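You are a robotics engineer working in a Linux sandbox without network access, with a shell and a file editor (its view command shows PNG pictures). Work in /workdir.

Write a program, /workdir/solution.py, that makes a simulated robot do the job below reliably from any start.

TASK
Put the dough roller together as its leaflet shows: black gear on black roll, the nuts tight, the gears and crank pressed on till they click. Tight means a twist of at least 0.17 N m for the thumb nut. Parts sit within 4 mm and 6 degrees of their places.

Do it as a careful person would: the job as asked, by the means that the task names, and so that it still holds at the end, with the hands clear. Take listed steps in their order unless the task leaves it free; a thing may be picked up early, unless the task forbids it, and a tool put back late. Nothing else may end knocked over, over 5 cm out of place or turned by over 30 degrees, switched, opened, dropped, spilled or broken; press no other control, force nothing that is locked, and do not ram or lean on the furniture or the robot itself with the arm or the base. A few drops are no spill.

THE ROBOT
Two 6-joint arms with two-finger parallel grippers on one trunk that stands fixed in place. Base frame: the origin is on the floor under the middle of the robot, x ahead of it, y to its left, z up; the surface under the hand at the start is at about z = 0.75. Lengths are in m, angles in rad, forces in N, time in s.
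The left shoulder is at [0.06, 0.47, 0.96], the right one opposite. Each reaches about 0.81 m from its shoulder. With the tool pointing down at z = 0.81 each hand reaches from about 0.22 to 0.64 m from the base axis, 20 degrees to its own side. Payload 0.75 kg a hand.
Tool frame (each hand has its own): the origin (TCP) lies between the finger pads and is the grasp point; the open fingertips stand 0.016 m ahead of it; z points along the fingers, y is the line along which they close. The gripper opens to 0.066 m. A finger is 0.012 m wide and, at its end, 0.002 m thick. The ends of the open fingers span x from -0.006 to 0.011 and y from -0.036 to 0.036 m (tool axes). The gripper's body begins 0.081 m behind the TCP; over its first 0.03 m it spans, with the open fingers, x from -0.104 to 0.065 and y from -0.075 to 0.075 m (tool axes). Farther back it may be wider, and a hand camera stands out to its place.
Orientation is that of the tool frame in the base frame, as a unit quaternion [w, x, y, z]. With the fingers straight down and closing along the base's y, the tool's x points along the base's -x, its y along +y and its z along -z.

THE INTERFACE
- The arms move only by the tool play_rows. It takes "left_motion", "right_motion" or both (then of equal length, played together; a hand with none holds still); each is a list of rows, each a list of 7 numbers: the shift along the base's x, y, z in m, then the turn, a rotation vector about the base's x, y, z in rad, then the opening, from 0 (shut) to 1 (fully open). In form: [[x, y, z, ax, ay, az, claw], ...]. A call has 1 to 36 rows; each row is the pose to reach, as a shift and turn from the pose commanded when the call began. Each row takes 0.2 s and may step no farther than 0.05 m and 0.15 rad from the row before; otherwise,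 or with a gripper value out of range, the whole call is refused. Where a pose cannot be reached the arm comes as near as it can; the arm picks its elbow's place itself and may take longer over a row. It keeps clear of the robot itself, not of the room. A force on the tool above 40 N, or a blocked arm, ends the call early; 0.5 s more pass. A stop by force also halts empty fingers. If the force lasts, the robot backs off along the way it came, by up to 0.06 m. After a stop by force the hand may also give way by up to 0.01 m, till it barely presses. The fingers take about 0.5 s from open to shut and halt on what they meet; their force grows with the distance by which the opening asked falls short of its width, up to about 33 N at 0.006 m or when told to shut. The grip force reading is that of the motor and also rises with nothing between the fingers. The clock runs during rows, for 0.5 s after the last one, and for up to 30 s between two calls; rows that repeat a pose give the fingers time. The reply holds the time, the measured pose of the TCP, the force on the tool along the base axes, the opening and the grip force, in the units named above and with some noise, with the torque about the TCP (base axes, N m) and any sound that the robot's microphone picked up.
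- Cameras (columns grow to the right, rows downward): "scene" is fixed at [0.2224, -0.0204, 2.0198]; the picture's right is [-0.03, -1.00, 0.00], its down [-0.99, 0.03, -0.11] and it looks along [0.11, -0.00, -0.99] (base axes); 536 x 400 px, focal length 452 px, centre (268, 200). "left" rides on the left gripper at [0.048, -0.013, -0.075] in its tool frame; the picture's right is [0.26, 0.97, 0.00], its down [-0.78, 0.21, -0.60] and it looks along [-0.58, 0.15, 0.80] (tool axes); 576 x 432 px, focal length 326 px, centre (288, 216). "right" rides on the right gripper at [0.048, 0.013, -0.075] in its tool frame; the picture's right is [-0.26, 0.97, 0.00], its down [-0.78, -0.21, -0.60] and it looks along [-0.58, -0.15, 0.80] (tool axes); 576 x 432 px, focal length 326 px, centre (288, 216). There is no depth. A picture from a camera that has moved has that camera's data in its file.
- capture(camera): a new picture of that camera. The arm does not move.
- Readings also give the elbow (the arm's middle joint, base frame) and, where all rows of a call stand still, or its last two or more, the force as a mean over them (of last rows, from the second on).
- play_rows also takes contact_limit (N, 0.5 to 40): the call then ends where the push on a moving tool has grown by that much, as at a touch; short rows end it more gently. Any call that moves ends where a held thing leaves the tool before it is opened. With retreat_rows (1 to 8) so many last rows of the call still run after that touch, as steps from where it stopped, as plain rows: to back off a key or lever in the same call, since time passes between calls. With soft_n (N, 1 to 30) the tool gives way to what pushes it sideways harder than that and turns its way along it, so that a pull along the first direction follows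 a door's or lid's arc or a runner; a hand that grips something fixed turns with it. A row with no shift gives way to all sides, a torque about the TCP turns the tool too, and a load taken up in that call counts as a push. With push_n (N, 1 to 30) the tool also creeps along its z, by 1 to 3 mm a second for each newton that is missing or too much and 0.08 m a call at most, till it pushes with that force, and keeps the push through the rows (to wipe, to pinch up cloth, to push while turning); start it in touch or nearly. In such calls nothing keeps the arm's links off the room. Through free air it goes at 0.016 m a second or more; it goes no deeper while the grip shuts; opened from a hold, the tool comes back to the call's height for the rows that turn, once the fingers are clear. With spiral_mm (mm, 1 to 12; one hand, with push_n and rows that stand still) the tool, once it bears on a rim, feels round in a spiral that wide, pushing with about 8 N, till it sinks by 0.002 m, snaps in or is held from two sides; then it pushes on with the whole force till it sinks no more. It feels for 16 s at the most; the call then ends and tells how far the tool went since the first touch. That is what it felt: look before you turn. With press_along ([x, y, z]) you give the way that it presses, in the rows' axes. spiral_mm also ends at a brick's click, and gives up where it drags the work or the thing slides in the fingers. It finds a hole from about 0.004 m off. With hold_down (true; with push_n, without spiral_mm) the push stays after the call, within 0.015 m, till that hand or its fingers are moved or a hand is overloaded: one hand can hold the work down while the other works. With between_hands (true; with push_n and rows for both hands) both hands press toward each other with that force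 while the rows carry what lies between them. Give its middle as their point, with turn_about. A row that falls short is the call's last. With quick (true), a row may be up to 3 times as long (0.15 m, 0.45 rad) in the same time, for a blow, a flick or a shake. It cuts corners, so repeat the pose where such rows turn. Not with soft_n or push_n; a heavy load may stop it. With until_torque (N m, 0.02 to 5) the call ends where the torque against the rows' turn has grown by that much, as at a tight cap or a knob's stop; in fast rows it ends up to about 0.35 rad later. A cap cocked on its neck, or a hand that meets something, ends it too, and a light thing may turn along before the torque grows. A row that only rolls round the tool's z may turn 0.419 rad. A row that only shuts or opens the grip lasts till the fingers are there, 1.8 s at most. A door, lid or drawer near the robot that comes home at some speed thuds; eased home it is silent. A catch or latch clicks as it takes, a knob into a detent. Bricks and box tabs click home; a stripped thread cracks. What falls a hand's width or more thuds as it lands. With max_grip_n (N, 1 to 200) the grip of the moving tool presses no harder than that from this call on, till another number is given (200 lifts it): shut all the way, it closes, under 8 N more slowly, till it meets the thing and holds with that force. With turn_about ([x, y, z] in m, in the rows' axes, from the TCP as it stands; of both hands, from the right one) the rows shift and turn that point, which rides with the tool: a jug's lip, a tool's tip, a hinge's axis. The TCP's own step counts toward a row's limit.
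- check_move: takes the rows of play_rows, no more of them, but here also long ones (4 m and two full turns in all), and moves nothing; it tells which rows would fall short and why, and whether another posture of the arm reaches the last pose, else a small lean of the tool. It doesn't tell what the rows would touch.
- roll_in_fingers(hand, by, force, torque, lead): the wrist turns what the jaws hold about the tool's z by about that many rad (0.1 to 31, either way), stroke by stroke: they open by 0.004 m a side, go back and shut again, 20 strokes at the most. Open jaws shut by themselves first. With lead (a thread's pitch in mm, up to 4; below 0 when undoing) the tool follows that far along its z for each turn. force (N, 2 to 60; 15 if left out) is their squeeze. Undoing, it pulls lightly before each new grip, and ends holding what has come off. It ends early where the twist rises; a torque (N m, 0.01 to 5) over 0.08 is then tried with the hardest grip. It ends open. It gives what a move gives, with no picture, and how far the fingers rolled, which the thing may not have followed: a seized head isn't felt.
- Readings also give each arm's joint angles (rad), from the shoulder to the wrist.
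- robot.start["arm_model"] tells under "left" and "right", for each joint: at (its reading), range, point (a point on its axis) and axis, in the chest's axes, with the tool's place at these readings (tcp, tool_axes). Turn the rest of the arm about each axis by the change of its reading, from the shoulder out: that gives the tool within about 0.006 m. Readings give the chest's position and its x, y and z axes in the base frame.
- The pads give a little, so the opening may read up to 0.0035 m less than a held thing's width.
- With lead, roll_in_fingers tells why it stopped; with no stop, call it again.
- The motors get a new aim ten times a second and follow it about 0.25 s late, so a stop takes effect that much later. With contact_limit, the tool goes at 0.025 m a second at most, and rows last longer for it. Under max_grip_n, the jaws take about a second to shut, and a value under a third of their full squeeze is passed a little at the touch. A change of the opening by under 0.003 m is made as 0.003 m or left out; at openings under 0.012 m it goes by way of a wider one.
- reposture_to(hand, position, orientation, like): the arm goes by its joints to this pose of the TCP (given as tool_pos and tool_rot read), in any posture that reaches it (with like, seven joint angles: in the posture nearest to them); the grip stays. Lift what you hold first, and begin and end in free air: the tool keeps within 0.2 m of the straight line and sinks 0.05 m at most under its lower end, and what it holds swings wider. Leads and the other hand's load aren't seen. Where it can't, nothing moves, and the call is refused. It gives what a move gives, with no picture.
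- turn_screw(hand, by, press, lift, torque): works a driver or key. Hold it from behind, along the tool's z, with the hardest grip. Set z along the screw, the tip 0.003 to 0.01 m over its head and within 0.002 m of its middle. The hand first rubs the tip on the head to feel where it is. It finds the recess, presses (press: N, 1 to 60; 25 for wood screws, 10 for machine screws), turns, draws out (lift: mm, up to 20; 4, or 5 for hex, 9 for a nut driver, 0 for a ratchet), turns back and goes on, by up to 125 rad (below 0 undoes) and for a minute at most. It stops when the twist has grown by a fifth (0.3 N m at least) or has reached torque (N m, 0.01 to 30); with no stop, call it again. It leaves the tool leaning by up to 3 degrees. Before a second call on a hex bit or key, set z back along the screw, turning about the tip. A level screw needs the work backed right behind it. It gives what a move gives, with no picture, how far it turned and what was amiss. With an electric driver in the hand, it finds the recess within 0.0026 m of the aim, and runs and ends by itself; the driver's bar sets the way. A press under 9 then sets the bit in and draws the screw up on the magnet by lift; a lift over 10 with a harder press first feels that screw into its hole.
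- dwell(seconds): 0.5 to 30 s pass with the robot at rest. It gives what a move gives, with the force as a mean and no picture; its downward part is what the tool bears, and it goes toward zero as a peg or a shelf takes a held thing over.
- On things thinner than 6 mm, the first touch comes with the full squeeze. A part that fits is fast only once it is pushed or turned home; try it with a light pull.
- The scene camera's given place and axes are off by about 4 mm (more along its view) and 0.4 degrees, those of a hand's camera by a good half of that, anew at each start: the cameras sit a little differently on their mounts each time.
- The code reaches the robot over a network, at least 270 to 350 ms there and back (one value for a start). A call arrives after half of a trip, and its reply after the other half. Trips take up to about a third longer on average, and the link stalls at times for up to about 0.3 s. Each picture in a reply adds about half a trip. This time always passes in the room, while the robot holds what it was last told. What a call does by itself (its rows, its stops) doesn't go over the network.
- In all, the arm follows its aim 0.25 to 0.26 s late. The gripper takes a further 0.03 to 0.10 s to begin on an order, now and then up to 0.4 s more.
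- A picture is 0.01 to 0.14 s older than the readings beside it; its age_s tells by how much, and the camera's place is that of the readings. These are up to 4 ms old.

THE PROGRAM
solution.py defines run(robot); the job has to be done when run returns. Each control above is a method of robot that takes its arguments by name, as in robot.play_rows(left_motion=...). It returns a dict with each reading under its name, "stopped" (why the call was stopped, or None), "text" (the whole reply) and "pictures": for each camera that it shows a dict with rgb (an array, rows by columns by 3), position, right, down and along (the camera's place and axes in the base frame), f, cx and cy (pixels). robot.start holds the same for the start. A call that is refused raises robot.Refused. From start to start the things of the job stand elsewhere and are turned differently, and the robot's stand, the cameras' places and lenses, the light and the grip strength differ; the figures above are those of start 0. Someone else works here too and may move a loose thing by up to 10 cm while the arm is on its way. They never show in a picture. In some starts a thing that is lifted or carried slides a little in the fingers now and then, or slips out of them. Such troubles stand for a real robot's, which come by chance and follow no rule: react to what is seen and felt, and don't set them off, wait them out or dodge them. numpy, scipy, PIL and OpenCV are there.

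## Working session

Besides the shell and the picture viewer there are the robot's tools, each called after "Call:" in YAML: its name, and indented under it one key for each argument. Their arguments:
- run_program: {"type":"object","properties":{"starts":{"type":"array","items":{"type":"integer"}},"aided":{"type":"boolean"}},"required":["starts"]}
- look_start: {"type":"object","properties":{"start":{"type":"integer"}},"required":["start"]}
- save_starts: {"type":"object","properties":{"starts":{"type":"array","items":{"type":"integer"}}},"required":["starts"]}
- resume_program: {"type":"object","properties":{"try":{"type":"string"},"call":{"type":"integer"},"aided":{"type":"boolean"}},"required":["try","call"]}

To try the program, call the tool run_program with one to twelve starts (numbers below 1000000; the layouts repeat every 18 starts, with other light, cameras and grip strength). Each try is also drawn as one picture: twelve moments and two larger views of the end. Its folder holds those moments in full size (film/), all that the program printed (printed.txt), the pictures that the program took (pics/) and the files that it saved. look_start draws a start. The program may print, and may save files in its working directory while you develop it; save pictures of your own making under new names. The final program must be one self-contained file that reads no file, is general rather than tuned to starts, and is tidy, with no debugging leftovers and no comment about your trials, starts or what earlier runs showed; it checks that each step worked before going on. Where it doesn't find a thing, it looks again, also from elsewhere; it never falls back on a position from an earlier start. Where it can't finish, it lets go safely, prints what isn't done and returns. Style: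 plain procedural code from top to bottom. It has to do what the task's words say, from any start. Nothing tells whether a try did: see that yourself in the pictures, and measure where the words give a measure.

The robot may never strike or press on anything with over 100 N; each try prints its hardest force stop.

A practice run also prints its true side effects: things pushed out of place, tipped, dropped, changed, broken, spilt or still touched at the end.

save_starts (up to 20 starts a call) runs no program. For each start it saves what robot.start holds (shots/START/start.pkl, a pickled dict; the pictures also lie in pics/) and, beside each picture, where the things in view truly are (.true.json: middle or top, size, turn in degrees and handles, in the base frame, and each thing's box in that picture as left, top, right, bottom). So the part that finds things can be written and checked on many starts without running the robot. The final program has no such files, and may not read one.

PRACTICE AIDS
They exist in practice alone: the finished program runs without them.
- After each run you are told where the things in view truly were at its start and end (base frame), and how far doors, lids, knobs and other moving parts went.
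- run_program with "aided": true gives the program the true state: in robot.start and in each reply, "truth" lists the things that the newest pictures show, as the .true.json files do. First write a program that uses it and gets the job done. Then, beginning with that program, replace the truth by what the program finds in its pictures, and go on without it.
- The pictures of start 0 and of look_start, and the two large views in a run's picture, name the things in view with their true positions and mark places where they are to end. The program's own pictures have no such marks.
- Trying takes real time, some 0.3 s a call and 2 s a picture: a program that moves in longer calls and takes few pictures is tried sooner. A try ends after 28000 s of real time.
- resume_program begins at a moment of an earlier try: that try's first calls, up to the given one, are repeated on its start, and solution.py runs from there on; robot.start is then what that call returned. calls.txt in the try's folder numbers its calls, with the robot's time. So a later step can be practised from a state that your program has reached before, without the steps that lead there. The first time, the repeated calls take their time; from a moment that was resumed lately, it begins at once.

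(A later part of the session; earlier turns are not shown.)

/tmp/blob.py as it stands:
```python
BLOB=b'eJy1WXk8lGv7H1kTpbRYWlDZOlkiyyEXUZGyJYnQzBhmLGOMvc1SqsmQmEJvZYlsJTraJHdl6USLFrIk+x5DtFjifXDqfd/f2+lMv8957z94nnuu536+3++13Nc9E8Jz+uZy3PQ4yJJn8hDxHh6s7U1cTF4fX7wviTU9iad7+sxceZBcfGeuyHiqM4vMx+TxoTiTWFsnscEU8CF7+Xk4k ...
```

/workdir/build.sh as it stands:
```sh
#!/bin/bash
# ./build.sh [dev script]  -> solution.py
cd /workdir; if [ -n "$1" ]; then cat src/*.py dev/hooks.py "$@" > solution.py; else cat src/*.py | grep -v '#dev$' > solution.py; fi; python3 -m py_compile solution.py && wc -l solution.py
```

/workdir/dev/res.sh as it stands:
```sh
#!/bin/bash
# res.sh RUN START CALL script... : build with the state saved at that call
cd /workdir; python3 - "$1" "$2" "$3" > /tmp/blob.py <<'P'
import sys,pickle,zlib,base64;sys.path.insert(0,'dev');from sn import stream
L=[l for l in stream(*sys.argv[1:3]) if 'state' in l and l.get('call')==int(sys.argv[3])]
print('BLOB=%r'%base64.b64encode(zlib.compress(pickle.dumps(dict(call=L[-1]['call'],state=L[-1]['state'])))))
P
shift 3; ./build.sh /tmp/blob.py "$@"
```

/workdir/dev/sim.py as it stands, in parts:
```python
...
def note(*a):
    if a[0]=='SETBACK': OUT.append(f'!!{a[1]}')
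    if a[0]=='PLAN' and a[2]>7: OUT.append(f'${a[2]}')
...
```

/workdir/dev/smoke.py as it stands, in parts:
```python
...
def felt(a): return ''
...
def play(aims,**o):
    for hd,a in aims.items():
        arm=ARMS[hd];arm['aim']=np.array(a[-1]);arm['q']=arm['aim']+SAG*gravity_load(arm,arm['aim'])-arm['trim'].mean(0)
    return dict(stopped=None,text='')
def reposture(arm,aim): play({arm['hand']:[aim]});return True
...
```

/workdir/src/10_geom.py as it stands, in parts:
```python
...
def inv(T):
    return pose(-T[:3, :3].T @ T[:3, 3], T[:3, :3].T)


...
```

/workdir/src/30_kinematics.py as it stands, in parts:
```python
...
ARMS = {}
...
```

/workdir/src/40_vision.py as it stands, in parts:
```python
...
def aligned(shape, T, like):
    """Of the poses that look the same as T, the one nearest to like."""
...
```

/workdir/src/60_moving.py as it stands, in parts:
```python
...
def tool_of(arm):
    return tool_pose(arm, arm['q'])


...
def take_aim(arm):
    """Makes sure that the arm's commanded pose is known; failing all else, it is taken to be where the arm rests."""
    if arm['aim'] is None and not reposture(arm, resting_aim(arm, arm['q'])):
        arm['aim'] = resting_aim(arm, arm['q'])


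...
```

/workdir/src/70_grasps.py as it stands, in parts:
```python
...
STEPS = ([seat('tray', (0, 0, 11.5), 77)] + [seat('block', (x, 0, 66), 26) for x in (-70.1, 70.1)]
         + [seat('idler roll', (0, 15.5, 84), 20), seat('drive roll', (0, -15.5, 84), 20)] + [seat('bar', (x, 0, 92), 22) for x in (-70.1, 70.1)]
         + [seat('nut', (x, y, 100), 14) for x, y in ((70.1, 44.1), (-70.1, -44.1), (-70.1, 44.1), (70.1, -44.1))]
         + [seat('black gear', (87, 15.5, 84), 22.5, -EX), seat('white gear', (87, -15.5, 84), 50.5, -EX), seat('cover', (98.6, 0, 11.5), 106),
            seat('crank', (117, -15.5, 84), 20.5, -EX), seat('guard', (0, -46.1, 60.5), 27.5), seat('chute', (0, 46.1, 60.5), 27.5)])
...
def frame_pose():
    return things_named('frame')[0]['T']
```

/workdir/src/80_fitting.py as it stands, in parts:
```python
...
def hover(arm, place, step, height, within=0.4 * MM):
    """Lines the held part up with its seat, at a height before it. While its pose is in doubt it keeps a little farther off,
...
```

Call:
run_program:
  starts: [20]
  aided: true

```text
start 20: the program ran to its end; ended at 79 s after 42 calls; force stops 0; side effects: none; picture: runs/027_start20/film.png
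truly, at the start (base frame, m): roller frame middle [0.462, 0.05, 0.807], turned -88.0 degrees; flour catcher middle [0.623, -0.127, 0.764], turned -14.0 degrees; finger guard middle [0.671, 0.253, 0.752], turned -99.0 degrees; feed chute middle [0.563, 0.331, 0.803], turned -87.0 degrees; bearing block middle [0.303, -0.22, 0.771], turned -153.0 degrees; clamp bar middle [0.399, -0.25, 0.768], turned -73.0 degrees; bearing block middle [0.304, -0.066, 0.763], turned -55.0 degrees; clamp bar middle [0.373, -0.356, 0.768], turned -90.0 degrees; drive roll middle [0.315, 0.316, 0.779], turned -176.0 degrees; idler roll middle [0.376, 0.334, 0.779], turned -176.0 degrees; gear cover middle [0.293, -0.457, 0.814], turned 155.0 degrees; thumb nut middle [0.466, -0.372, 0.766], turned 117.0 degrees; thumb nut middle [0.403, -0.546, 0.758], turned -1.0 degrees; thumb nut middle [0.663, -0.441, 0.758], turned -162.0 degrees; thumb nut middle [0.407, -0.133, 0.758], turned -23.0 degrees; white roll gear middle [0.444, -0.415, 0.775], turned -180.0 degrees
truly, at the end (base frame, m): roller frame middle [0.462, 0.05, 0.807], turned -88.0 degrees; flour catcher middle [0.623, -0.127, 0.764], turned -14.0 degrees; finger guard middle [0.671, 0.253, 0.752], turned -99.0 degrees; feed chute middle [0.563, 0.331, 0.803], turned -87.0 degrees; bearing block middle [0.303, -0.22, 0.771], turned -153.0 degrees; clamp bar middle [0.399, -0.25, 0.768], turned -73.0 degrees; bearing block middle [0.304, -0.066, 0.763], turned -55.0 degrees; clamp bar middle [0.373, -0.356, 0.768], turned -90.0 degrees; drive roll middle [0.315, 0.316, 0.779], turned -176.0 degrees; idler roll middle [0.376, 0.334, 0.779], turned -176.0 degrees; gear cover middle [0.293, -0.457, 0.814], turned 155.0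 degrees; thumb nut middle [0.403, -0.546, 0.758], turned -1.0 degrees; thumb nut middle [0.663, -0.441, 0.758], turned -162.0 degrees; thumb nut middle [0.407, -0.133, 0.758], turned -23.0 degrees; black roll gear middle [0.444, -0.475, 0.775], turned -180.0 degrees; hand crank middle [0.544, -0.347, 0.768], turned 0.0 degrees
```

```bash
cd /workdir && cut -c1-150 runs/027_start20/trace.txt
```

```text
[1 2s cpu1 p0] 0.5 reposture [  4.  -2. -22.  -9.  -3.  -0.] [ 0.6   0.78  0.52 -0.29  1.2  -1.  ]
[2 4s cpu1 p0] 0.5 d 0.03 3 rows [  3. -25.  -9.  -2.   2.   2.] [ 0.6   0.79  0.54 -0.3   1.18 -1.  ]
[3 5s cpu1 p0] 0.5 d 0.06 3 rows [  2. -39.  -5.  -0.  -3.  -0.] [ 0.6   0.78  0.56 -0.3   1.17 -1.  ]
[4 10s cpu1 p0] 0.5    20 more [  1. -37.  -9.  -0.  -1.  -0.] [ 0.6   0.78  0.57 -0.3   1.17 -1.  ]
[5 11s cpu1 p0] 0.5    reposture [  1. -37.  -9.  -0.  -1.  -0.] [ 0.6   0.78  0.57 -0.3   1.17 -1.  ]
[6 12s cpu1 p0] 0.5 d 0.1 3 rows [  1. -45. -16.   0.   5.  -2.] [ 0.6   0.77  0.62 -0.3   1.15 -1.  ]
[7 14s cpu1 p0] 0.5 d 0.05 3 rows [  1. -21. -22.   0.   2.  -0.] [ 0.6   0.77  0.57 -0.3   1.17 -1.  ]
[8 15s cpu1 p0] 0.5 d 0 3 rows [  1.  -7. -13.  -0.  -6.   4.] [ 0.6   0.78  0.51 -0.3   1.21 -1.  ]
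[9 16s cpu1 p0] 0.5 d -0.03 3 rows [  1. -10.  -8.  -0.   0.   4.] [ 0.6   0.8   0.48 -0.3   1.22 -1.  ]
[10 18s cpu1 p0] 0.5 d -0.06 3 rows [  0.  -1. -26.   2.   5.  -0.] [ 0.6   0.81  0.47 -0.3   1.23 -1.  ]
[11 23s cpu1 p0] 0.5    20 more [ -0.  -2. -23.   2.   5.  -0.] [ 0.6   0.81  0.46 -0.3   1.23 -1.  ]
[12 24s cpu1 p0] 0.5    reposture [ -0.  -3. -21.   2.   5.  -0.] [ 0.6   0.81  0.46 -0.3   1.23 -1.  ]
[13 25s cpu1 p0] 0.5 d -0.1 3 rows [  0.  -3. -21.   2.   2.   4.] [ 0.6   0.83  0.42 -0.3   1.25 -1.  ]
[14 27s cpu1 p0] 0.5 d 0 3 rows [ -0. -52.   4.   2. -10.   0.] [ 0.6   0.83  0.5  -0.3   1.21 -1.  ]
[15 28s cpu1 p0] 0.65 reposture [ -0. -52.  -3.   2.   1.  -2.] [ 0.6   0.75  0.65 -0.3   1.2  -1.  ]
[16 29s cpu1 p0] 0.65 d 0.03 3 rows [ -0. -55.   3.   2.  -7.   4.] [ 0.6   0.74  0.68 -0.3   1.19 -1.  ]
[17 31s cpu1 p0] 0.65 d 0.06 3 rows [ -0. -56.   5.   2. -10.   2.] [ 0.6   0.73  0.7  -0.3   1.18 -1.  ]
[18 36s cpu1 p0] 0.65    20 more [ -1. -52.   1.   2. -10.   2.] [ 0.6   0.72  0.71 -0.3   1.18 -1.  ]
[19 37s cpu1 p0] 0.65    reposture [ -1. -52.   2.   2. -10.   2.] [ 0.6   0.72  0.71 -0.3   1.18 -1.  ]
[20 38s cpu1 p0] 0.65 d 0.1 3 rows [ -0. -52.  -1.   2.  -3.   0.] [ 0.6   0.7   0.75 -0.3   1.15 -1.  ]
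[21 40s cpu1 p0] 0.65 d 0.05 3 rows [ -1. -26. -27.   4.   9.  -2.] [ 0.6   0.7   0.73 -0.3   1.17 -1.  ]
[22 41s cpu1 p0] 0.65 d 0 3 rows [ -1.  -1. -23.   2.   7.  -2.] [ 0.6   0.7   0.67 -0.3   1.19 -1.  ]
[23 42s cpu1 p0] 0.65 d -0.03 3 rows [ -1.  -4. -19.  -0.   4.   4.] [ 0.6   0.72  0.64 -0.3   1.21 -1.  ]
[24 44s cpu1 p0] 0.65 d -0.06 3 rows [ -1. -10.  -5.  -0.  -4.   4.] [ 0.6   0.74  0.59 -0.3   1.23 -1.  ]
[25 49s cpu1 p0] 0.65    20 more [ -0. -12.  -1.  -0.  -5.   3.] [ 0.6   0.74  0.59 -0.3   1.24 -1.  ]
[26 50s cpu1 p0] 0.65    reposture [ -1. -12.  -1.  -0.  -5.   3.] [ 0.6   0.74  0.59 -0.3   1.24 -1.  ]
[27 51s cpu1 p0] 0.65 d -0.1 3 rows [ -0.  -7. -13.  -0.  -2.   2.] [ 0.6   0.76  0.56 -0.3   1.25 -1.  ]
[28 53s cpu1 p0] 0.65 d 0 3 rows [ -0. -53.  -3.  -0.  -3.  -0.] [ 0.6   0.75  0.65 -0.3   1.2  -1.  ]
[29 54s cpu1 p0] 0.85 reposture [ -0. -51.  -2.   2.   1.  -0.] [ 0.6   0.65  0.85 -0.3   1.2  -1.  ]
[30 55s cpu1 p0] 0.85 d 0.03 3 rows [ -0. -48.  -5.   2.  -1.   2.] [ 0.6   0.63  0.89 -0.3   1.19 -1.  ]
[31 57s cpu1 p0] 0.85 d 0.06 3 rows [ -0. -53.   2.   2.  -6.   2.] [ 0.6   0.62  0.91 -0.3   1.18 -1.  ]
[32 62s cpu1 p0] 0.85    20 more [ -1. -50.  -1.   2.  -6.   2.] [ 0.6   0.62  0.91 -0.3   1.18 -1.  ]
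[33 63s cpu1 p0] 0.85    reposture [ -1. -49.  -1.   2.  -6.   2.] [ 0.6   0.62  0.91 -0.3   1.18 -1.  ]
[34 64s cpu1 p0] 0.85 d 0.1 3 rows [ -1. -49.  -1.   2.   0.  -0.] [ 0.6   0.6   0.95 -0.3   1.15 -1.  ]
[35 65s cpu1 p0] 0.85 d 0.05 3 rows [ -0. -24.  -7.  -2.  -6.   4.] [ 0.6   0.6   0.91 -0.3   1.18 -1.  ]
[36 67s cpu1 p0] 0.85 d 0 3 rows [ -0.  -4. -17.  -2.   3.   4.] [ 0.6   0.6   0.87 -0.3   1.2  -1.  ]
[37 68s cpu1 p0] 0.85 d -0.03 3 rows [ -1.  -6. -16.  -2.   0.   4.] [ 0.6   0.62  0.84 -0.3   1.22 -1.  ]
[38 70s cpu1 p0] 0.85 d -0.06 3 rows [ -0.  -5. -15.  -2.   1.   5.] [ 0.6   0.64  0.81 -0.3   1.23 -1.  ]
[39 75s cpu1 p0] 0.85    20 more [  0.  -7. -11.  -3.   1.   5.] [ 0.6   0.64  0.8  -0.3   1.23 -1.  ]
[40 76s cpu1 p0] 0.85    reposture [ 1. -8. -9. -3.  0.  5.] [ 0.6   0.64  0.8  -0.3   1.23 -1.  ]
[41 77s cpu1 p0] 0.85 d -0.1 3 rows [  1.  -4. -20.  -3.   4.   2.] [ 0.6   0.65  0.77 -0.3   1.25 -1.  ]
[42 78s cpu1 p0] 0.85 d 0 3 rows [  1. -51.  -2.  -2.  -2.   0.] [ 0.6   0.65  0.85 -0.3   1.2  -1.  ]
```

```bash
cd /workdir && cat > dev/ik2.py <<'E'
def experiment(robot):
    arm=ARMS['right']
    def show(tag): note(tag,np.round((arm['aim']-arm['q'])*1000) if arm['aim'] is not None else None,np.round(arm['q'],3),felt(arm),NOW['extra'])
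    take_aim(arm);show('start')
    old=globals()['play']
    def play2(aims,**o):
        q0=arm['q'];r=old(aims,**o);a=aims['right']
        note('   aims-q0',np.round((a[0]-q0)*1000),np.round((a[-1]-q0)*1000),'moved',np.round((arm['q']-q0)*1000));show('play');return r
    globals()['play']=play2
    step=STEPS[9]
    place=aligned(arm['held']['shape'],step['T'],inv(frame_pose())@tool_of(arm)@arm['held']['in hand'])
    arm['held']['in doubt']=False
    T,way=hover(arm,place,step,0.017)
    reposture(arm,arm['aim']);show('reposture')
E
dev/res.sh 26 29 884 dev/ik2.py && echo ok
```

```text
2951 solution.py
ok
```

Call:
resume_program:
  try: "026_start29"
  call: 884
  aided: true

```text
start 29: the program ran to its end; ended at 1964 s after 29 calls; force stops 0; side effects: ro nut is still touched; picture: runs/028_start29/film.png
truly, at the start (base frame, m): roller frame middle [0.447, 0.042, 0.807], turned -89.0 degrees; flour catcher middle [0.577, -0.542, 0.763], turned -96.0 degrees; finger guard middle [0.651, 0.074, 0.752], turned -62.0 degrees; feed chute middle [0.612, 0.388, 0.775], turned -171.0 degrees; bearing block middle [0.295, 0.095, 0.763], turned 104.0 degrees; clamp bar middle [0.617, -0.194, 0.768], turned -110.0 degrees; bearing block middle [0.311, -0.103, 0.763], turned 81.0 degrees; clamp bar middle [0.375, -0.35, 0.768], turned -90.0 degrees; drive roll middle [0.303, 0.334, 0.779], turned 178.0 degrees; idler roll middle [0.366, 0.346, 0.779], turned 178.0 degrees; gear cover middle [0.738, -0.296, 0.806], turned 7.0 degrees; thumb nut middle [0.496, -0.193, 0.766], turned -74.0 degrees; thumb nut middle [0.46, -0.53, 0.758], turned 62.0 degrees; thumb nut middle [0.572, -0.26, 0.766], turned 81.0 degrees; thumb nut middle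 [0.401, -0.296, 0.766], turned 28.0 degrees; white roll gear middle [0.445, -0.41, 0.775], turned 180.0 degrees
truly, at the end (base frame, m): roller frame middle [0.397, 0.01, 0.807], turned -92.0 degrees; flour catcher middle [0.399, 0.008, 0.771], turned -91.0 degrees; finger guard middle [0.651, 0.074, 0.752], turned -62.0 degrees; feed chute middle [0.612, 0.388, 0.774], turned -171.0 degrees; bearing block middle [0.4, 0.08, 0.829], turned 88.0 degrees; clamp bar middle [0.398, 0.08, 0.852], turned -92.0 degrees; bearing block middle [0.396, -0.059, 0.829], turned 89.0 degrees; clamp bar middle [0.396, -0.06, 0.852], turned -91.0 degrees; drive roll middle [0.381, -0.016, 0.834], turned -2.0 degrees; idler roll middle [0.413, -0.003, 0.834], turned -2.0 degrees; gear cover middle [0.738, -0.296, 0.806], turned 7.0 degrees; thumb nut middle [0.443, 0.08, 0.879], turned -87.0 degrees; thumb nut middle [0.355, 0.081, 0.859], turned 104.0 degrees; thumb nut middle [0.44, -0.061, 0.859], turned -83.0 degrees; white roll gear middle [0.449, -0.409, 0.775], turned -170.0 degrees; black roll gear middle [0.449, -0.469, 0.775], turned -169.0 degrees
```

```bash
cd /workdir && grep -v "held\|frame" runs/028_start29/trace.txt | cut -c1-190 | sed 's/cpu[0-9]* p[0-9]*//'
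```

```text
[885 1924s ] dwell None 
[890 1928s ] start [ -1. -31.  -3.  -3.  -6.   3.] [ 1.07  0.95  0.67 -0.36  1.06 -2.55] F [-1.7, -4.9, -2.0] T [0.11, -0.01, 0.04] w 0.0226 g 29.1 []
[892 1930s ]    aims-q0 [ -6.   3. -21.   3.   9.  -4.] [ -3.   7. -39.   7.  24.  -9.] moved [ -2.  37. -29.   8.  25. -10.]
[892 1930s ] play [ -1. -30. -10.  -1.  -1.   1.] [ 1.07  0.99  0.64 -0.35  1.09 -2.56] F [3.1, 5.1, 0.3] T [-0.08, 0.05, -0.05] w 0.0226 g 28.9 []
[893 1932s ]    aims-q0 [  5. -30.  -7. -12.  -6.   7.] [  1. -30.  -7.  -8.  -3.   4.] moved [ 3. -0.  4. -8. -4.  5.]
[893 1932s ] play [ -2. -30. -11.   0.   1.  -1.] [ 1.07  0.99  0.64 -0.36  1.08 -2.56] F [3.5, 6.0, 0.7] T [-0.09, 0.08, -0.08] w 0.0226 g 29.1 []
[893 1932s ]   line_up 1 0.2
[895 1935s ]    aims-q0 [ -14.   38. -117.   40.   84.  -37.] [ -26.  106. -311.  104.  216.  -87.] moved [ -27.  148. -329.  110.  231.  -94.]
[895 1935s ] play [  1. -42.  18.  -6. -15.   8.] [ 1.04  1.14  0.31 -0.25  1.31 -2.65] F [-1.2, -2.4, -0.7] T [0.07, -0.05, 0.06] w 0.0226 g 29.4 []
[896 1937s ]    aims-q0 [  1. -32.  -6.   4.   3.   8.] [ -1. -32.  -6.   1.   1.   6.] moved [ 0. -1.  4.  0. -0. 12.]
[896 1937s ] play [ -1. -31. -10.   1.   2.  -6.] [ 1.04  1.13  0.32 -0.25  1.31 -2.64] F [-0.7, -0.7, -0.8] T [0.05, -0.03, 0.01] w 0.0226 g 29.1 []
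[897 1938s ]    aims-q0 [  4. -32.  -6.  -7.   3.  -3.] [  1. -32.  -6.  -3.   0.  -2.] moved [  0.   1. -31.  -2.  17.  -7.]
[897 1938s ] play [  0. -33.  25.  -2. -17.   5.] [ 1.04  1.14  0.29 -0.25  1.33 -2.65] F [-2.2, -2.5, 0.1] T [0.07, -0.02, 0.04] w 0.0226 g 29.0 []
[898 1940s ]    aims-q0 [ 5. -0.  4.  2. -1.  1.] [  1. -21.   0.  -1.  -2.   1.] moved [  1.  16. -25.   2.  12.  -3.]
[898 1940s ] play [ -0. -37.  25.  -3. -14.   4.] [ 1.04  1.15  0.26 -0.25  1.34 -2.65] F [0.6, 1.1, 0.7] T [-0.09, 0.06, -0.03] w 0.0226 g 29.0 []
[899 1942s ]    aims-q0 [ 3. -6.  6. -2. -2.  2.] [ -0. -26.   1.  -2.  -2.   1.] moved [  1.   7. -12.  -0.   9.   1.]
[899 1942s ] play [ -1. -33.  13.  -2. -10.   1.] [ 1.04  1.16  0.25 -0.25  1.35 -2.65] F [0.5, 1.4, 0.2] T [-0.1, 0.04, 0.01] w 0.0226 g 29.0 []
[900 1943s ]    aims-q0 [-1. -6.  8. -3. -6.  0.] [ -1. -26.   2.  -3.  -5.  -0.] moved [  0.   9. -14.  -2.   5.   2.]
[900 1943s ] play [ -1. -35.  16.  -1. -10.  -2.] [ 1.04  1.17  0.24 -0.25  1.36 -2.65] F [-1.0, -1.4, -0.2] T [0.07, -0.08, 0.03] w 0.0226 g 29.0 []
[901 1945s ]    aims-q0 [ 3. -9. 12. -3. -5. -4.] [ -0. -29.   4.  -3.  -3.  -3.] moved [  0. -11.  53.  -2. -27.  -0.]
[901 1945s ] play [ -0. -18. -49.  -0.  24.  -3.] [ 1.04  1.16  0.29 -0.26  1.33 -2.65] F [2.4, 4.6, 1.3] T [0.0, 0.03, -0.03] w 0.0224 g 29.0 []
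[902 1947s ]    aims-q0 [  3. -60. -11.  -4.  -2.  -1.] [ -0. -39.  -4.  -3.  -1.  -0.] moved [  0. -14. -17.   0.  12.  -7.]
[902 1947s ] play [ -1. -25.  13.  -3. -13.   7.] [ 1.04  1.14  0.27 -0.26  1.34 -2.65] F [0.8, 1.0, 0.3] T [-0.09, -0.01, -0.04] w 0.0224 g 28.9 []
[903 1949s ]    aims-q0 [-3.  1.  9.  2. -7.  5.] [ -1. -19.   4.  -1.  -7.   4.] moved [ -1.   2.  22.  -2. -14.   5.]
[903 1949s ] play [ -0. -21. -18.   1.   7.  -1.] [ 1.04  1.15  0.29 -0.26  1.33 -2.65] F [-1.1, -3.0, -0.6] T [0.08, -0.03, 0.0] w 0.0224 g 29.3 []
[903 1949s ]   line_up 7 2.75
[905 1951s ]    aims-q0 [ -9. -29.  -3.  19.  -6.  -3.] [ -5. -29.  -3.  15.  -4.  -2.] moved [ -5.   3. -22.  16.  11.  -5.]
[905 1951s ] play [  1. -32.  19.  -1. -15.   3.] [ 1.04  1.15  0.27 -0.24  1.34 -2.65] F [-0.6, -1.0, 0.2] T [-0.02, 0.01, 0.01] w 0.0224 g 29.1 []
[906 1953s ]    aims-q0 [  6.  -0.   5.  -6. -10.   1.] [  2. -21.   2.  -3.  -7.   1.] moved [ 3.  3. -7. -2.  5. -0.]
[906 1953s ] play [ -1. -25.   9.  -0. -11.   1.] [ 1.04  1.15  0.26 -0.24  1.34 -2.65] F [-1.5, -2.2, -0.6] T [0.1, -0.03, 0.04] w 0.0224 g 29.2 []
[907 1954s ]    aims-q0 [ -0.   2.   8.  -6. -12.   0.] [ -0. -20.   3.  -3.  -8.   1.] moved [  1.   3.  38.  -6. -28.   7.]
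[907 1954s ] play [ -1. -23. -35.   4.  20.  -6.] [ 1.04  1.15  0.3  -0.25  1.31 -2.65] F [0.4, 0.6, -2.5] T [0.14, -0.17, 0.03] w 0.0224 g 28.9 []
[908 1956s ]    aims-q0 [  4. -60.  -5.  -4.  -1.  -1.] [  1. -37.  -3.  -2.   1.  -1.] moved [  1. -18.  46.  -4. -28.   2.]
[908 1956s ] play [  0. -19. -49.   2.  30.  -3.] [ 1.04  1.14  0.35 -0.25  1.29 -2.64] F [4.9, 6.8, 0.7] T [-0.03, 0.0, 0.0] w 0.0224 g 29.1 []
[909 1958s ]    aims-q0 [  4. -61.  -8.  -3.   4.   2.] [  1. -39.  -4.  -1.   5.   1.] moved [  0. -13.  26.  -2. -14.   3.]
[909 1958s ] play [  0. -26. -30.   1.  19.  -2.] [ 1.04  1.12  0.37 -0.26  1.27 -2.64] F [4.1, 8.5, 0.9] T [-0.02, 0.07, -0.02] w 0.0224 g 29.1 []
[910 1959s ]    aims-q0 [  4. -60. -12.  -1.   5.   1.] [  1. -38.  -6.  -0.   5.   0.] moved [  0.   7. -62.   4.  35.  -5.]
[910 1959s ] play [  0. -45.  55.  -4. -31.   6.] [ 1.04  1.13  0.31 -0.25  1.31 -2.65] F [-2.3, -4.3, 0.1] T [0.08, -0.01, 0.0] w 0.0224 g 28.9 []
[911 1961s ]    aims-q0 [ 0.  2.  8.  0.  1. -0.] [ -0. -21.   4.   0.   2.   0.] moved [ -0.  40. -82.   1.  49.  -9.]
[911 1961s ] play [  0. -61.  86.  -1. -47.   9.] [ 1.04  1.17  0.23 -0.25  1.36 -2.65] F [-1.7, -2.2, 1.0] T [0.12, -0.02, 0.01] w 0.0224 g 29.3 []
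[912 1963s ]    aims-q0 [ 2.  0. 10.  1. -6.  0.] [  0. -21.   4.   0.  -3.   1.] moved [  0.  15. -15.   4.   9.  -1.]
[912 1963s ] play [ -0. -36.  20.  -4. -12.   2.] [ 1.04  1.18  0.21 -0.25  1.36 -2.66] F [-0.9, -0.2, -0.1] T [0.07, -0.08, 0.07] w 0.0224 g 28.7 []
[912 1963s ]   line_up 7 2.87
[913 1964s ] reposture [  0. -37.  25.  -4. -17.   4.] [ 1.04  1.18  0.21 -0.25  1.37 -2.66] F [-0.6, 0.1, -0.1] T [0.1, -0.03, 0.04] w 0.0224 g 29.0 []
```

```bash
cd /workdir && cat > dev/ik3.py <<'E'
def experiment(robot):
    import base64, zlib
    arm=ARMS['right']
    arm['aim']=pickle.loads(zlib.decompress(base64.b64decode(BLOB)))['state']['arms']['right']['aim']
    def show(tag): note(tag,np.round((arm['aim']-arm['q'])*1000) if arm['aim'] is not None else None,np.round(arm['q'],3),NOW['read']['right_tool_pos'],NOW['extra'])
    show('start');a=arm['aim']
    up=np.array([0,-0.06,0,0,0,0])
    for k in range(3):
        play({'right':[a+up]*3+[a]*3});show('rows')
    reposture(arm,a);show('reposture')
    for k in range(3):
        play({'right':[a+up]*3+[a]*3});show('rows')
E
dev/res.sh 26 29 932 dev/ik3.py && echo ok
```

```text
2949 solution.py
ok
```

Call:
resume_program:
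  try: "026_start29"
  call: 932
  aided: true

```text
start 29: the program ran to its end; ended at 2046 s after 12 calls; force stops 0; side effects: ro nut is still touched; picture: runs/029_start29/film.png
truly, at the start (base frame, m): roller frame middle [0.447, 0.042, 0.807], turned -89.0 degrees; flour catcher middle [0.577, -0.542, 0.763], turned -96.0 degrees; finger guard middle [0.651, 0.074, 0.752], turned -62.0 degrees; feed chute middle [0.612, 0.388, 0.775], turned -171.0 degrees; bearing block middle [0.295, 0.095, 0.763], turned 104.0 degrees; clamp bar middle [0.617, -0.194, 0.768], turned -110.0 degrees; bearing block middle [0.311, -0.103, 0.763], turned 81.0 degrees; clamp bar middle [0.375, -0.35, 0.768], turned -90.0 degrees; drive roll middle [0.303, 0.334, 0.779], turned 178.0 degrees; idler roll middle [0.366, 0.346, 0.779], turned 178.0 degrees; gear cover middle [0.738, -0.296, 0.806], turned 7.0 degrees; thumb nut middle [0.496, -0.193, 0.766], turned -74.0 degrees; thumb nut middle [0.46, -0.53, 0.758], turned 62.0 degrees; thumb nut middle [0.572, -0.26, 0.766], turned 81.0 degrees; thumb nut middle [0.401, -0.296, 0.766], turned 28.0 degrees; white roll gear middle [0.445, -0.41, 0.775], turned 180.0 degrees
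truly, at the end (base frame, m): roller frame middle [0.397, 0.01, 0.807], turned -92.0 degrees; flour catcher middle [0.399, 0.008, 0.771], turned -91.0 degrees; finger guard middle [0.651, 0.074, 0.752], turned -62.0 degrees; feed chute middle [0.612, 0.388, 0.774], turned -171.0 degrees; bearing block middle [0.4, 0.08, 0.829], turned 88.0 degrees; clamp bar middle [0.398, 0.08, 0.852], turned -92.0 degrees; bearing block middle [0.396, -0.059, 0.829], turned 89.0 degrees; clamp bar middle [0.396, -0.06, 0.852], turned -91.0 degrees; drive roll middle [0.381, -0.016, 0.834], turned -2.0 degrees; idler roll middle [0.413, -0.003, 0.834], turned -2.0 degrees; gear cover middle [0.738, -0.296, 0.806], turned 7.0 degrees; thumb nut middle [0.352, -0.059, 0.858], turned 173.0 degrees; thumb nut middle [0.443, 0.08, 0.905], turned -87.0 degrees; thumb nut middle [0.355, 0.081, 0.859], turned 104.0 degrees; thumb nut middle [0.44, -0.061, 0.859], turned -83.0 degrees; white roll gear middle [0.449, -0.409, 0.775], turned -170.0 degrees
```

```bash
cd /workdir && cut -c1-170 runs/029_start29/trace.txt
```

```text
[933 2030s cpu1 p0] dwell None 
[937 2030s cpu2 p4] start [  2. -43.  30.  -7. -18.  11.] [ 1.06  0.99  0.59 -0.34  1.11 -2.58] [0.4384, 0.0873, 0.9068] []
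[938 2034s cpu2 p4] rows [  2. -15.   5.  -6.  -4.   8.] [ 1.06  0.96  0.61 -0.34  1.1  -2.57] [0.4381, 0.087, 0.9168] []
[939 2037s cpu2 p4] rows [  2.  -8. -14.  -1.   2.   4.] [ 1.06  0.95  0.63 -0.35  1.09 -2.57] [0.4378, 0.0852, 0.9149] []
[940 2039s cpu2 p4] rows [  2. -13.  -0.  -7.  -7.   7.] [ 1.06  0.96  0.62 -0.34  1.1  -2.57] [0.4374, 0.0859, 0.9162] []
[941 2040s cpu2 p4] reposture [  2. -13.   0.  -7.  -7.   8.] [ 1.06  0.96  0.62 -0.34  1.1  -2.57] [0.4375, 0.0859, 0.9163] []
[942 2042s cpu2 p4] rows [  2.   4. -30.   1.   9.  -3.] [ 1.06  0.94  0.65 -0.35  1.09 -2.56] [0.4372, 0.0843, 0.9173] []
[943 2044s cpu2 p4] rows [  2.  -6. -17.   2.  -0.  -1.] [ 1.06  0.95  0.63 -0.35  1.1  -2.56] [0.4377, 0.0842, 0.9153] []
[944 2046s cpu2 p4] rows [ -1.   1. -23.  -2.   2.  -3.] [ 1.07  0.94  0.64 -0.35  1.09 -2.56] [0.4352, 0.0854, 0.9176] []
```

```bash
cd /workdir && cat src/85_frame.py; for s in runs/026_start*; do echo -n "${s:14}: "; grep -E "PLAN (bar|nut|block)" $s/trace.txt | sed -E 's/.*PLAN (\w+) (\S+) (\w+).*/\1 \2 \3/' | tr '\n' ','; echo; done
```

```text
# ---------------------------------------------------------------- bringing the frame within reach

STUDS = np.array([(x, y, 0.114) for x in (-0.0701, 0.0701) for y in (-0.0441, 0.0441)])
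FOOTPRINT = np.array([(x, y, 0) for x in np.linspace(-0.125, 0.125, 26) for y in np.linspace(-0.075, 0.075, 16)])


def working_place():
    """The place nearest to the frame's own from which each stud can be reached with a hand pointing straight down,
    and which leaves room for a hand between the frame and the robot."""
    T = frame_pose()
    xs, ys, yaws = np.meshgrid(np.arange(TABLE['near'] + 0.06, T[0, 3] + 0.005, 0.005), T[1, 3] + np.arange(-0.09, 0.091, 0.005),
                               np.arctan2(T[1, 0], T[0, 0]) + np.radians(np.arange(-12, 12.1, 2)))
    places = poses(np.c_[xs.ravel(), ys.ravel(), np.full(xs.size, T[2, 3])], turns(2, yaws.ravel()))

    def placed(points):
        return points @ np.swapaxes(places[:, :3, :3], 1, 2) + places[:, None, :3, 3]
    reach = np.min([norm(placed(STUDS)[..., :2] - arm['shoulder'][:2]) for arm in ARMS.values()], 0).max(1)
    outline = placed(FOOTPRINT[[0, 7, 15, -16, -8, -1]])
    cost = norm(places[:, :3, 3] - T[:3, 3]) + 0.1 * np.abs(yaws.ravel() + np.pi / 2) + 300 * np.maximum(reach - 0.555, 0) ** 2
    cost += 3 * np.maximum(TABLE['near'] + 0.004 - outline[..., 0].min(1), 0) + 2 * np.maximum(0.39 - xs.ravel(), 0)
    for board in things_named('rack board', 'gear board'):
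        gaps = (np.abs(apply(inv(board['T']), outline)[..., :2]) - board['shape']['solids'][0].max((0, 1))[:2]).max(-1).min(1)
        cost += 30 * np.maximum(0.012 - gaps, 0)
    return places[cost.argmin()]


def between_poses(A, B, count):
    return np.array([nudged(A, difference(B, A) * share) for share in np.linspace(0, 1, count)])


def corridor_to(place):
    return np.vstack([apply(T, FOOTPRINT) for T in between_poses(frame_pose(), place, 4)])


def frame_holds(place):
    """A grasp on the frame for each hand that suits the whole way to the place, with the hands clear of each other."""
    frame = things_named('frame')[0]
    cloud, stops, options = obstacles(frame), between_poses(frame['T'], place, 3), []
    for arm in ARMS.values():
        options.append([])
        for grasp in grasps_of(frame['shape']):
            stances = [stance(arm, T @ grasp['tools'][0], grasp, -0.002 * EZ, cloud) for T in stops]
            if all(q is not None for _, q in stances) and np.abs(stances[0][1] - stances[-1][1]).max() < 1.5:
                qs = np.array([q for _, q in stances])
                options[-1].append(dict(arm=arm, grasp=grasp, q=qs[0], cost=grasp['cost'] + np.mean([cost for cost, _ in stances]),
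                                        balls=arm_balls(arm, qs + joint_error(arm, qs))))
    pairs = [(a, b) for a in options[0] for b in options[1] if a['grasp']['point'][0] < 0 < b['grasp']['point'][0]
             and (norm(a['balls'][0][:, :, None] - b['balls'][0][:, None]) - a['balls'][1] - a['balls'][1][:, None]).min() > 0.015]
    if not pairs:
        raise Setback('no way to hold the frame')
    return min(pairs, key=lambda pair: pair[0]['cost'] + pair[1]['cost'])


def put_aside(thing, keep_out, ups=None):
    """Moves a loose part to a free spot away from some points."""
    inspect(thing)
    grasps, cloud = grasps_of(thing['shape']), obstacles(thing)
    start, goal = site(thing['T'], way_out(thing), grasps), staging(thing['shape'], grasps, cloud, keep_out, ups)
    holds = cheapest_way(start, None, goal, grasps, cloud)[1]
    if not holds:
        return push_free(thing)
    pick(thing, holds[0])
    set_down(holds[0]['arm'], holds[1])


def drag(holds, place):
    """Slides the frame to a place with both hands."""
    frame, arms = things_named('frame')[0], [hold['arm'] for hold in holds]
    for arm, hold in zip(arms, holds):
        arm['claw'] = hold['grasp']['opening'] / OPEN
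        on_frame = hold['grasp']['tools'][0]
        travel(arm, straight(arm, backed(frame['T'] @ on_frame, STAND_OFF), 0.02, hold['q'])[-1])
        tool = frame_seen(look(arm['hand'])) @ on_frame
        glide(arm, backed(tool, 0.02), within=0.0015)
        glide(arm, tool, 0.005, 0.002)
    if all([grip(arm, hold['grasp']) for arm, hold in zip(arms, holds)]):
        start, lead = frame['T'], np.zeros(6)
        seats = [inv(start) @ tool_of(arm) for arm in arms]
        before = np.array([apply(tool_of(arm), (0, 0, 0.01)) for arm in arms])
        for _ in range(12):
            change = difference(place, frame['T'])
            note('  drag', change * [1000, 1000, 1000, 57, 57, 57], lead[:3] * 1000, [NOW['read'][h + '_contact_force'] for h in ARMS])  #dev
            if norm(change[:2]) < 0.003 and abs(change[5]) < 0.025:
                break
            goal = nudged(frame['T'], change * min(1, 0.05 / norm(change[:2])))
            stops = between_poses(frame['T'], nudged(goal, lead), 12)[1:]
            paths = {arm['hand']: aims_along(arm, [nearest_posture(arm, T @ on_frame, arm['q']) for T in stops])[0] for arm, on_frame in zip(arms, seats)}
            stopped = play(paths)['stopped']
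            after = np.array([apply(tool_of(arm), (0, 0, 0.01)) for arm in arms])
            spin = np.cross(unit(before[1] - before[0]), unit(after[1] - after[0]))[2]
            frame['T'] = nudged(start, np.r_[(after - before).mean(0) * (1, 1, 0), 0, 0, np.arcsin(spin)], before.mean(0))
            lead = np.clip(lead + 0.8 * difference(goal, frame['T']), -np.array([0.025, 0.015, 0, 0, 0, 0.1]), [0.025, 0.015, 0, 0, 0, 0.1])
            if stopped:
                break
        play({arm['hand']: [resting_aim(arm, arm['q'])] * 2 for arm in arms})
    for arm, hold in zip(arms, holds):
        let_go(arm, hold['grasp']['opening'])


def refit_frame():
    """Measures the frame anew with both hands' cameras and adds the pictures to their calibration."""
    frame, views = things_named('frame')[0], []
    for arm in ARMS.values():
        views += close_views(arm, apply(frame['T'], STUDS * (1, 1, 0.6)), 3, ())
    for reaches in ((16, 12, 8, 6, 4, 3), (4, 3, 2)):
        found = fit(views, frame['shape'], frame['T'], belief(LYING_FLAT), reaches, all_but(frame), 3)
        move_frame(found['T'])
        new = sightings_of(frame, views, found)
        calibrate(SIGHTINGS + new, views)
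    note('frame refit', found['edges'], np.array([s['misfit'] for s in new]), truth_error(frame['shape'], frame['T']))  #dev
    SIGHTINGS.extend(new)


def forget_frame():
    """What was seen of the frame so far still calibrates the arms, but no longer tells where the frame is."""
    frame = things_named('frame')[0]
    before = dict(frame)
    SIGHTINGS[:] = [dict(s, thing=before) if s['thing'] is frame else s for s in SIGHTINGS]


def find_frame_again():
    for arm in ARMS.values():
        park(arm)
    forget_frame()
    scene = look('scene')
    move_frame(find_landmark(scene, 'frame', clues([scene], KINDS['frame'], 1, (), 0.07)[0], 0.06, 44)['T'])
    THINGS.pop()
    refit_frame()


def bring_frame_near():
    """Clears one part out of the frame's way or, once that is done or can't be done, drags the frame."""
    place = working_place()
    corridor = corridor_to(place)
    for thing in lying_on(corridor[:, :2], 0.012):
        if apply(inv(frame_pose()), middle_of(thing))[1] < 0.06 and thing.get('in the way', 0) < 3:
            thing['in the way'] = thing.get('in the way', 0) + 1
            return put_aside(thing, np.vstack([corridor + shift for shift in (0.03 * EY, -0.03 * EY, -0.08 * EX)]))
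    holds = frame_holds(place)
    forget_frame()
    drag(holds, place)
    refit_frame()
20: block 0.0 right,block 0.6 right,bar 0.0 right,bar 0.6 right,nut 0.1 right,nut 0.2 right,nut 2.9 right,nut 0.1 left,nut 2.9 right,nut 0.1 left,
21: block 0.0 left,[368 982s cpu79 p97] PLAN block inf,[379 1042s cpu107 p99] PLAN block inf,[392 1104s cpu134 p101] PLAN block inf,[403 1156s cpu158 p103] PLAN block inf,[415 1220s cpu186 p105] PLAN block inf,block 1.6 right,bar 0.0 right,bar 0.5 right,nut 0.1 right,nut 0.1 right,nut 3.4 right,nut 3.4 right,nut 0.1 left,nut 8.6 right,nut 3.2 right,nut 0.2 left,
23: block -0.0 left,block 0.0 right,bar 0.0 right,bar 0.3 right,nut 0.1 right,nut 0.1 right,nut 2.8 right,
25: block 0.0 right,[217 543s cpu64 p60] PLAN block inf,block 1.3 right,bar 0.0 right,bar 0.7 right,nut 0.1 right,nut 0.1 right,nut 2.9 right,nut 0.1 left,nut 3.0 right,nut 0.1 left,
26: block 0.0 right,block 1.2 right,bar 0.0 right,bar 5.4 right,bar 1.9 right,nut 0.1 right,nut 0.1 right,nut 2.9 right,nut 0.2 left,nut 3.0 right,nut 0.1 left,
27: block 0.0 right,block 0.4 right,bar 0.0 right,bar 0.5 right,nut 0.1 right,nut 0.1 right,nut 3.0 right,nut 0.1 left,nut 3.1 right,nut 0.1 left,
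29: block 0.0 right,block 0.0 left,bar 0.0 right,bar 0.5 right,nut 0.1 right,nut 0.1 right,nut 2.9 right,nut 0.1 left,nut 3.1 right,nut 3.1 right,nut 0.1 left,
30: block -0.0 left,block 0.0 right,bar 0.0 right,bar 0.5 right,nut 0.1 right,nut 0.2 right,nut 2.9 right,nut 0.0 left,nut 3.0 right,nut 0.1 left,
31: block 0.0 right,[263 650s cpu76 p72] PLAN block inf,[274 707s cpu93 p74] PLAN block inf,block 1.0 right,bar 0.0 right,bar 8.9 right,bar 0.5 right,nut 0.1 right,nut 2.8 right,nut 0.2 right,nut 2.9 right,nut 0.1 left,nut 3.1 right,nut 0.1 left,
33: block 0.8 right,[232 589s cpu71 p60] PLAN block inf,block 6.4 right,block 0.0 right,bar 0.0 right,bar 0.0 right,nut 0.1 right,nut 0.1 right,nut 0.2 right,nut 2.8 right,nut 0.2 right,
34: block 0.0 right,block 0.6 right,bar 0.0 right,bar 0.6 right,nut 0.1 right,nut 0.6 right,nut 2.9 right,nut 0.0 left,nut 2.9 right,nut 0.0 left,
36: block 0.0 left,block 0.0 right,bar 0.0 right,bar 0.6 right,nut 2.7 right,nut 0.2 right,nut 0.1 right,nut 2.9 right,nut 0.1 left,nut 3.0 right,nut 0.1 left,
```

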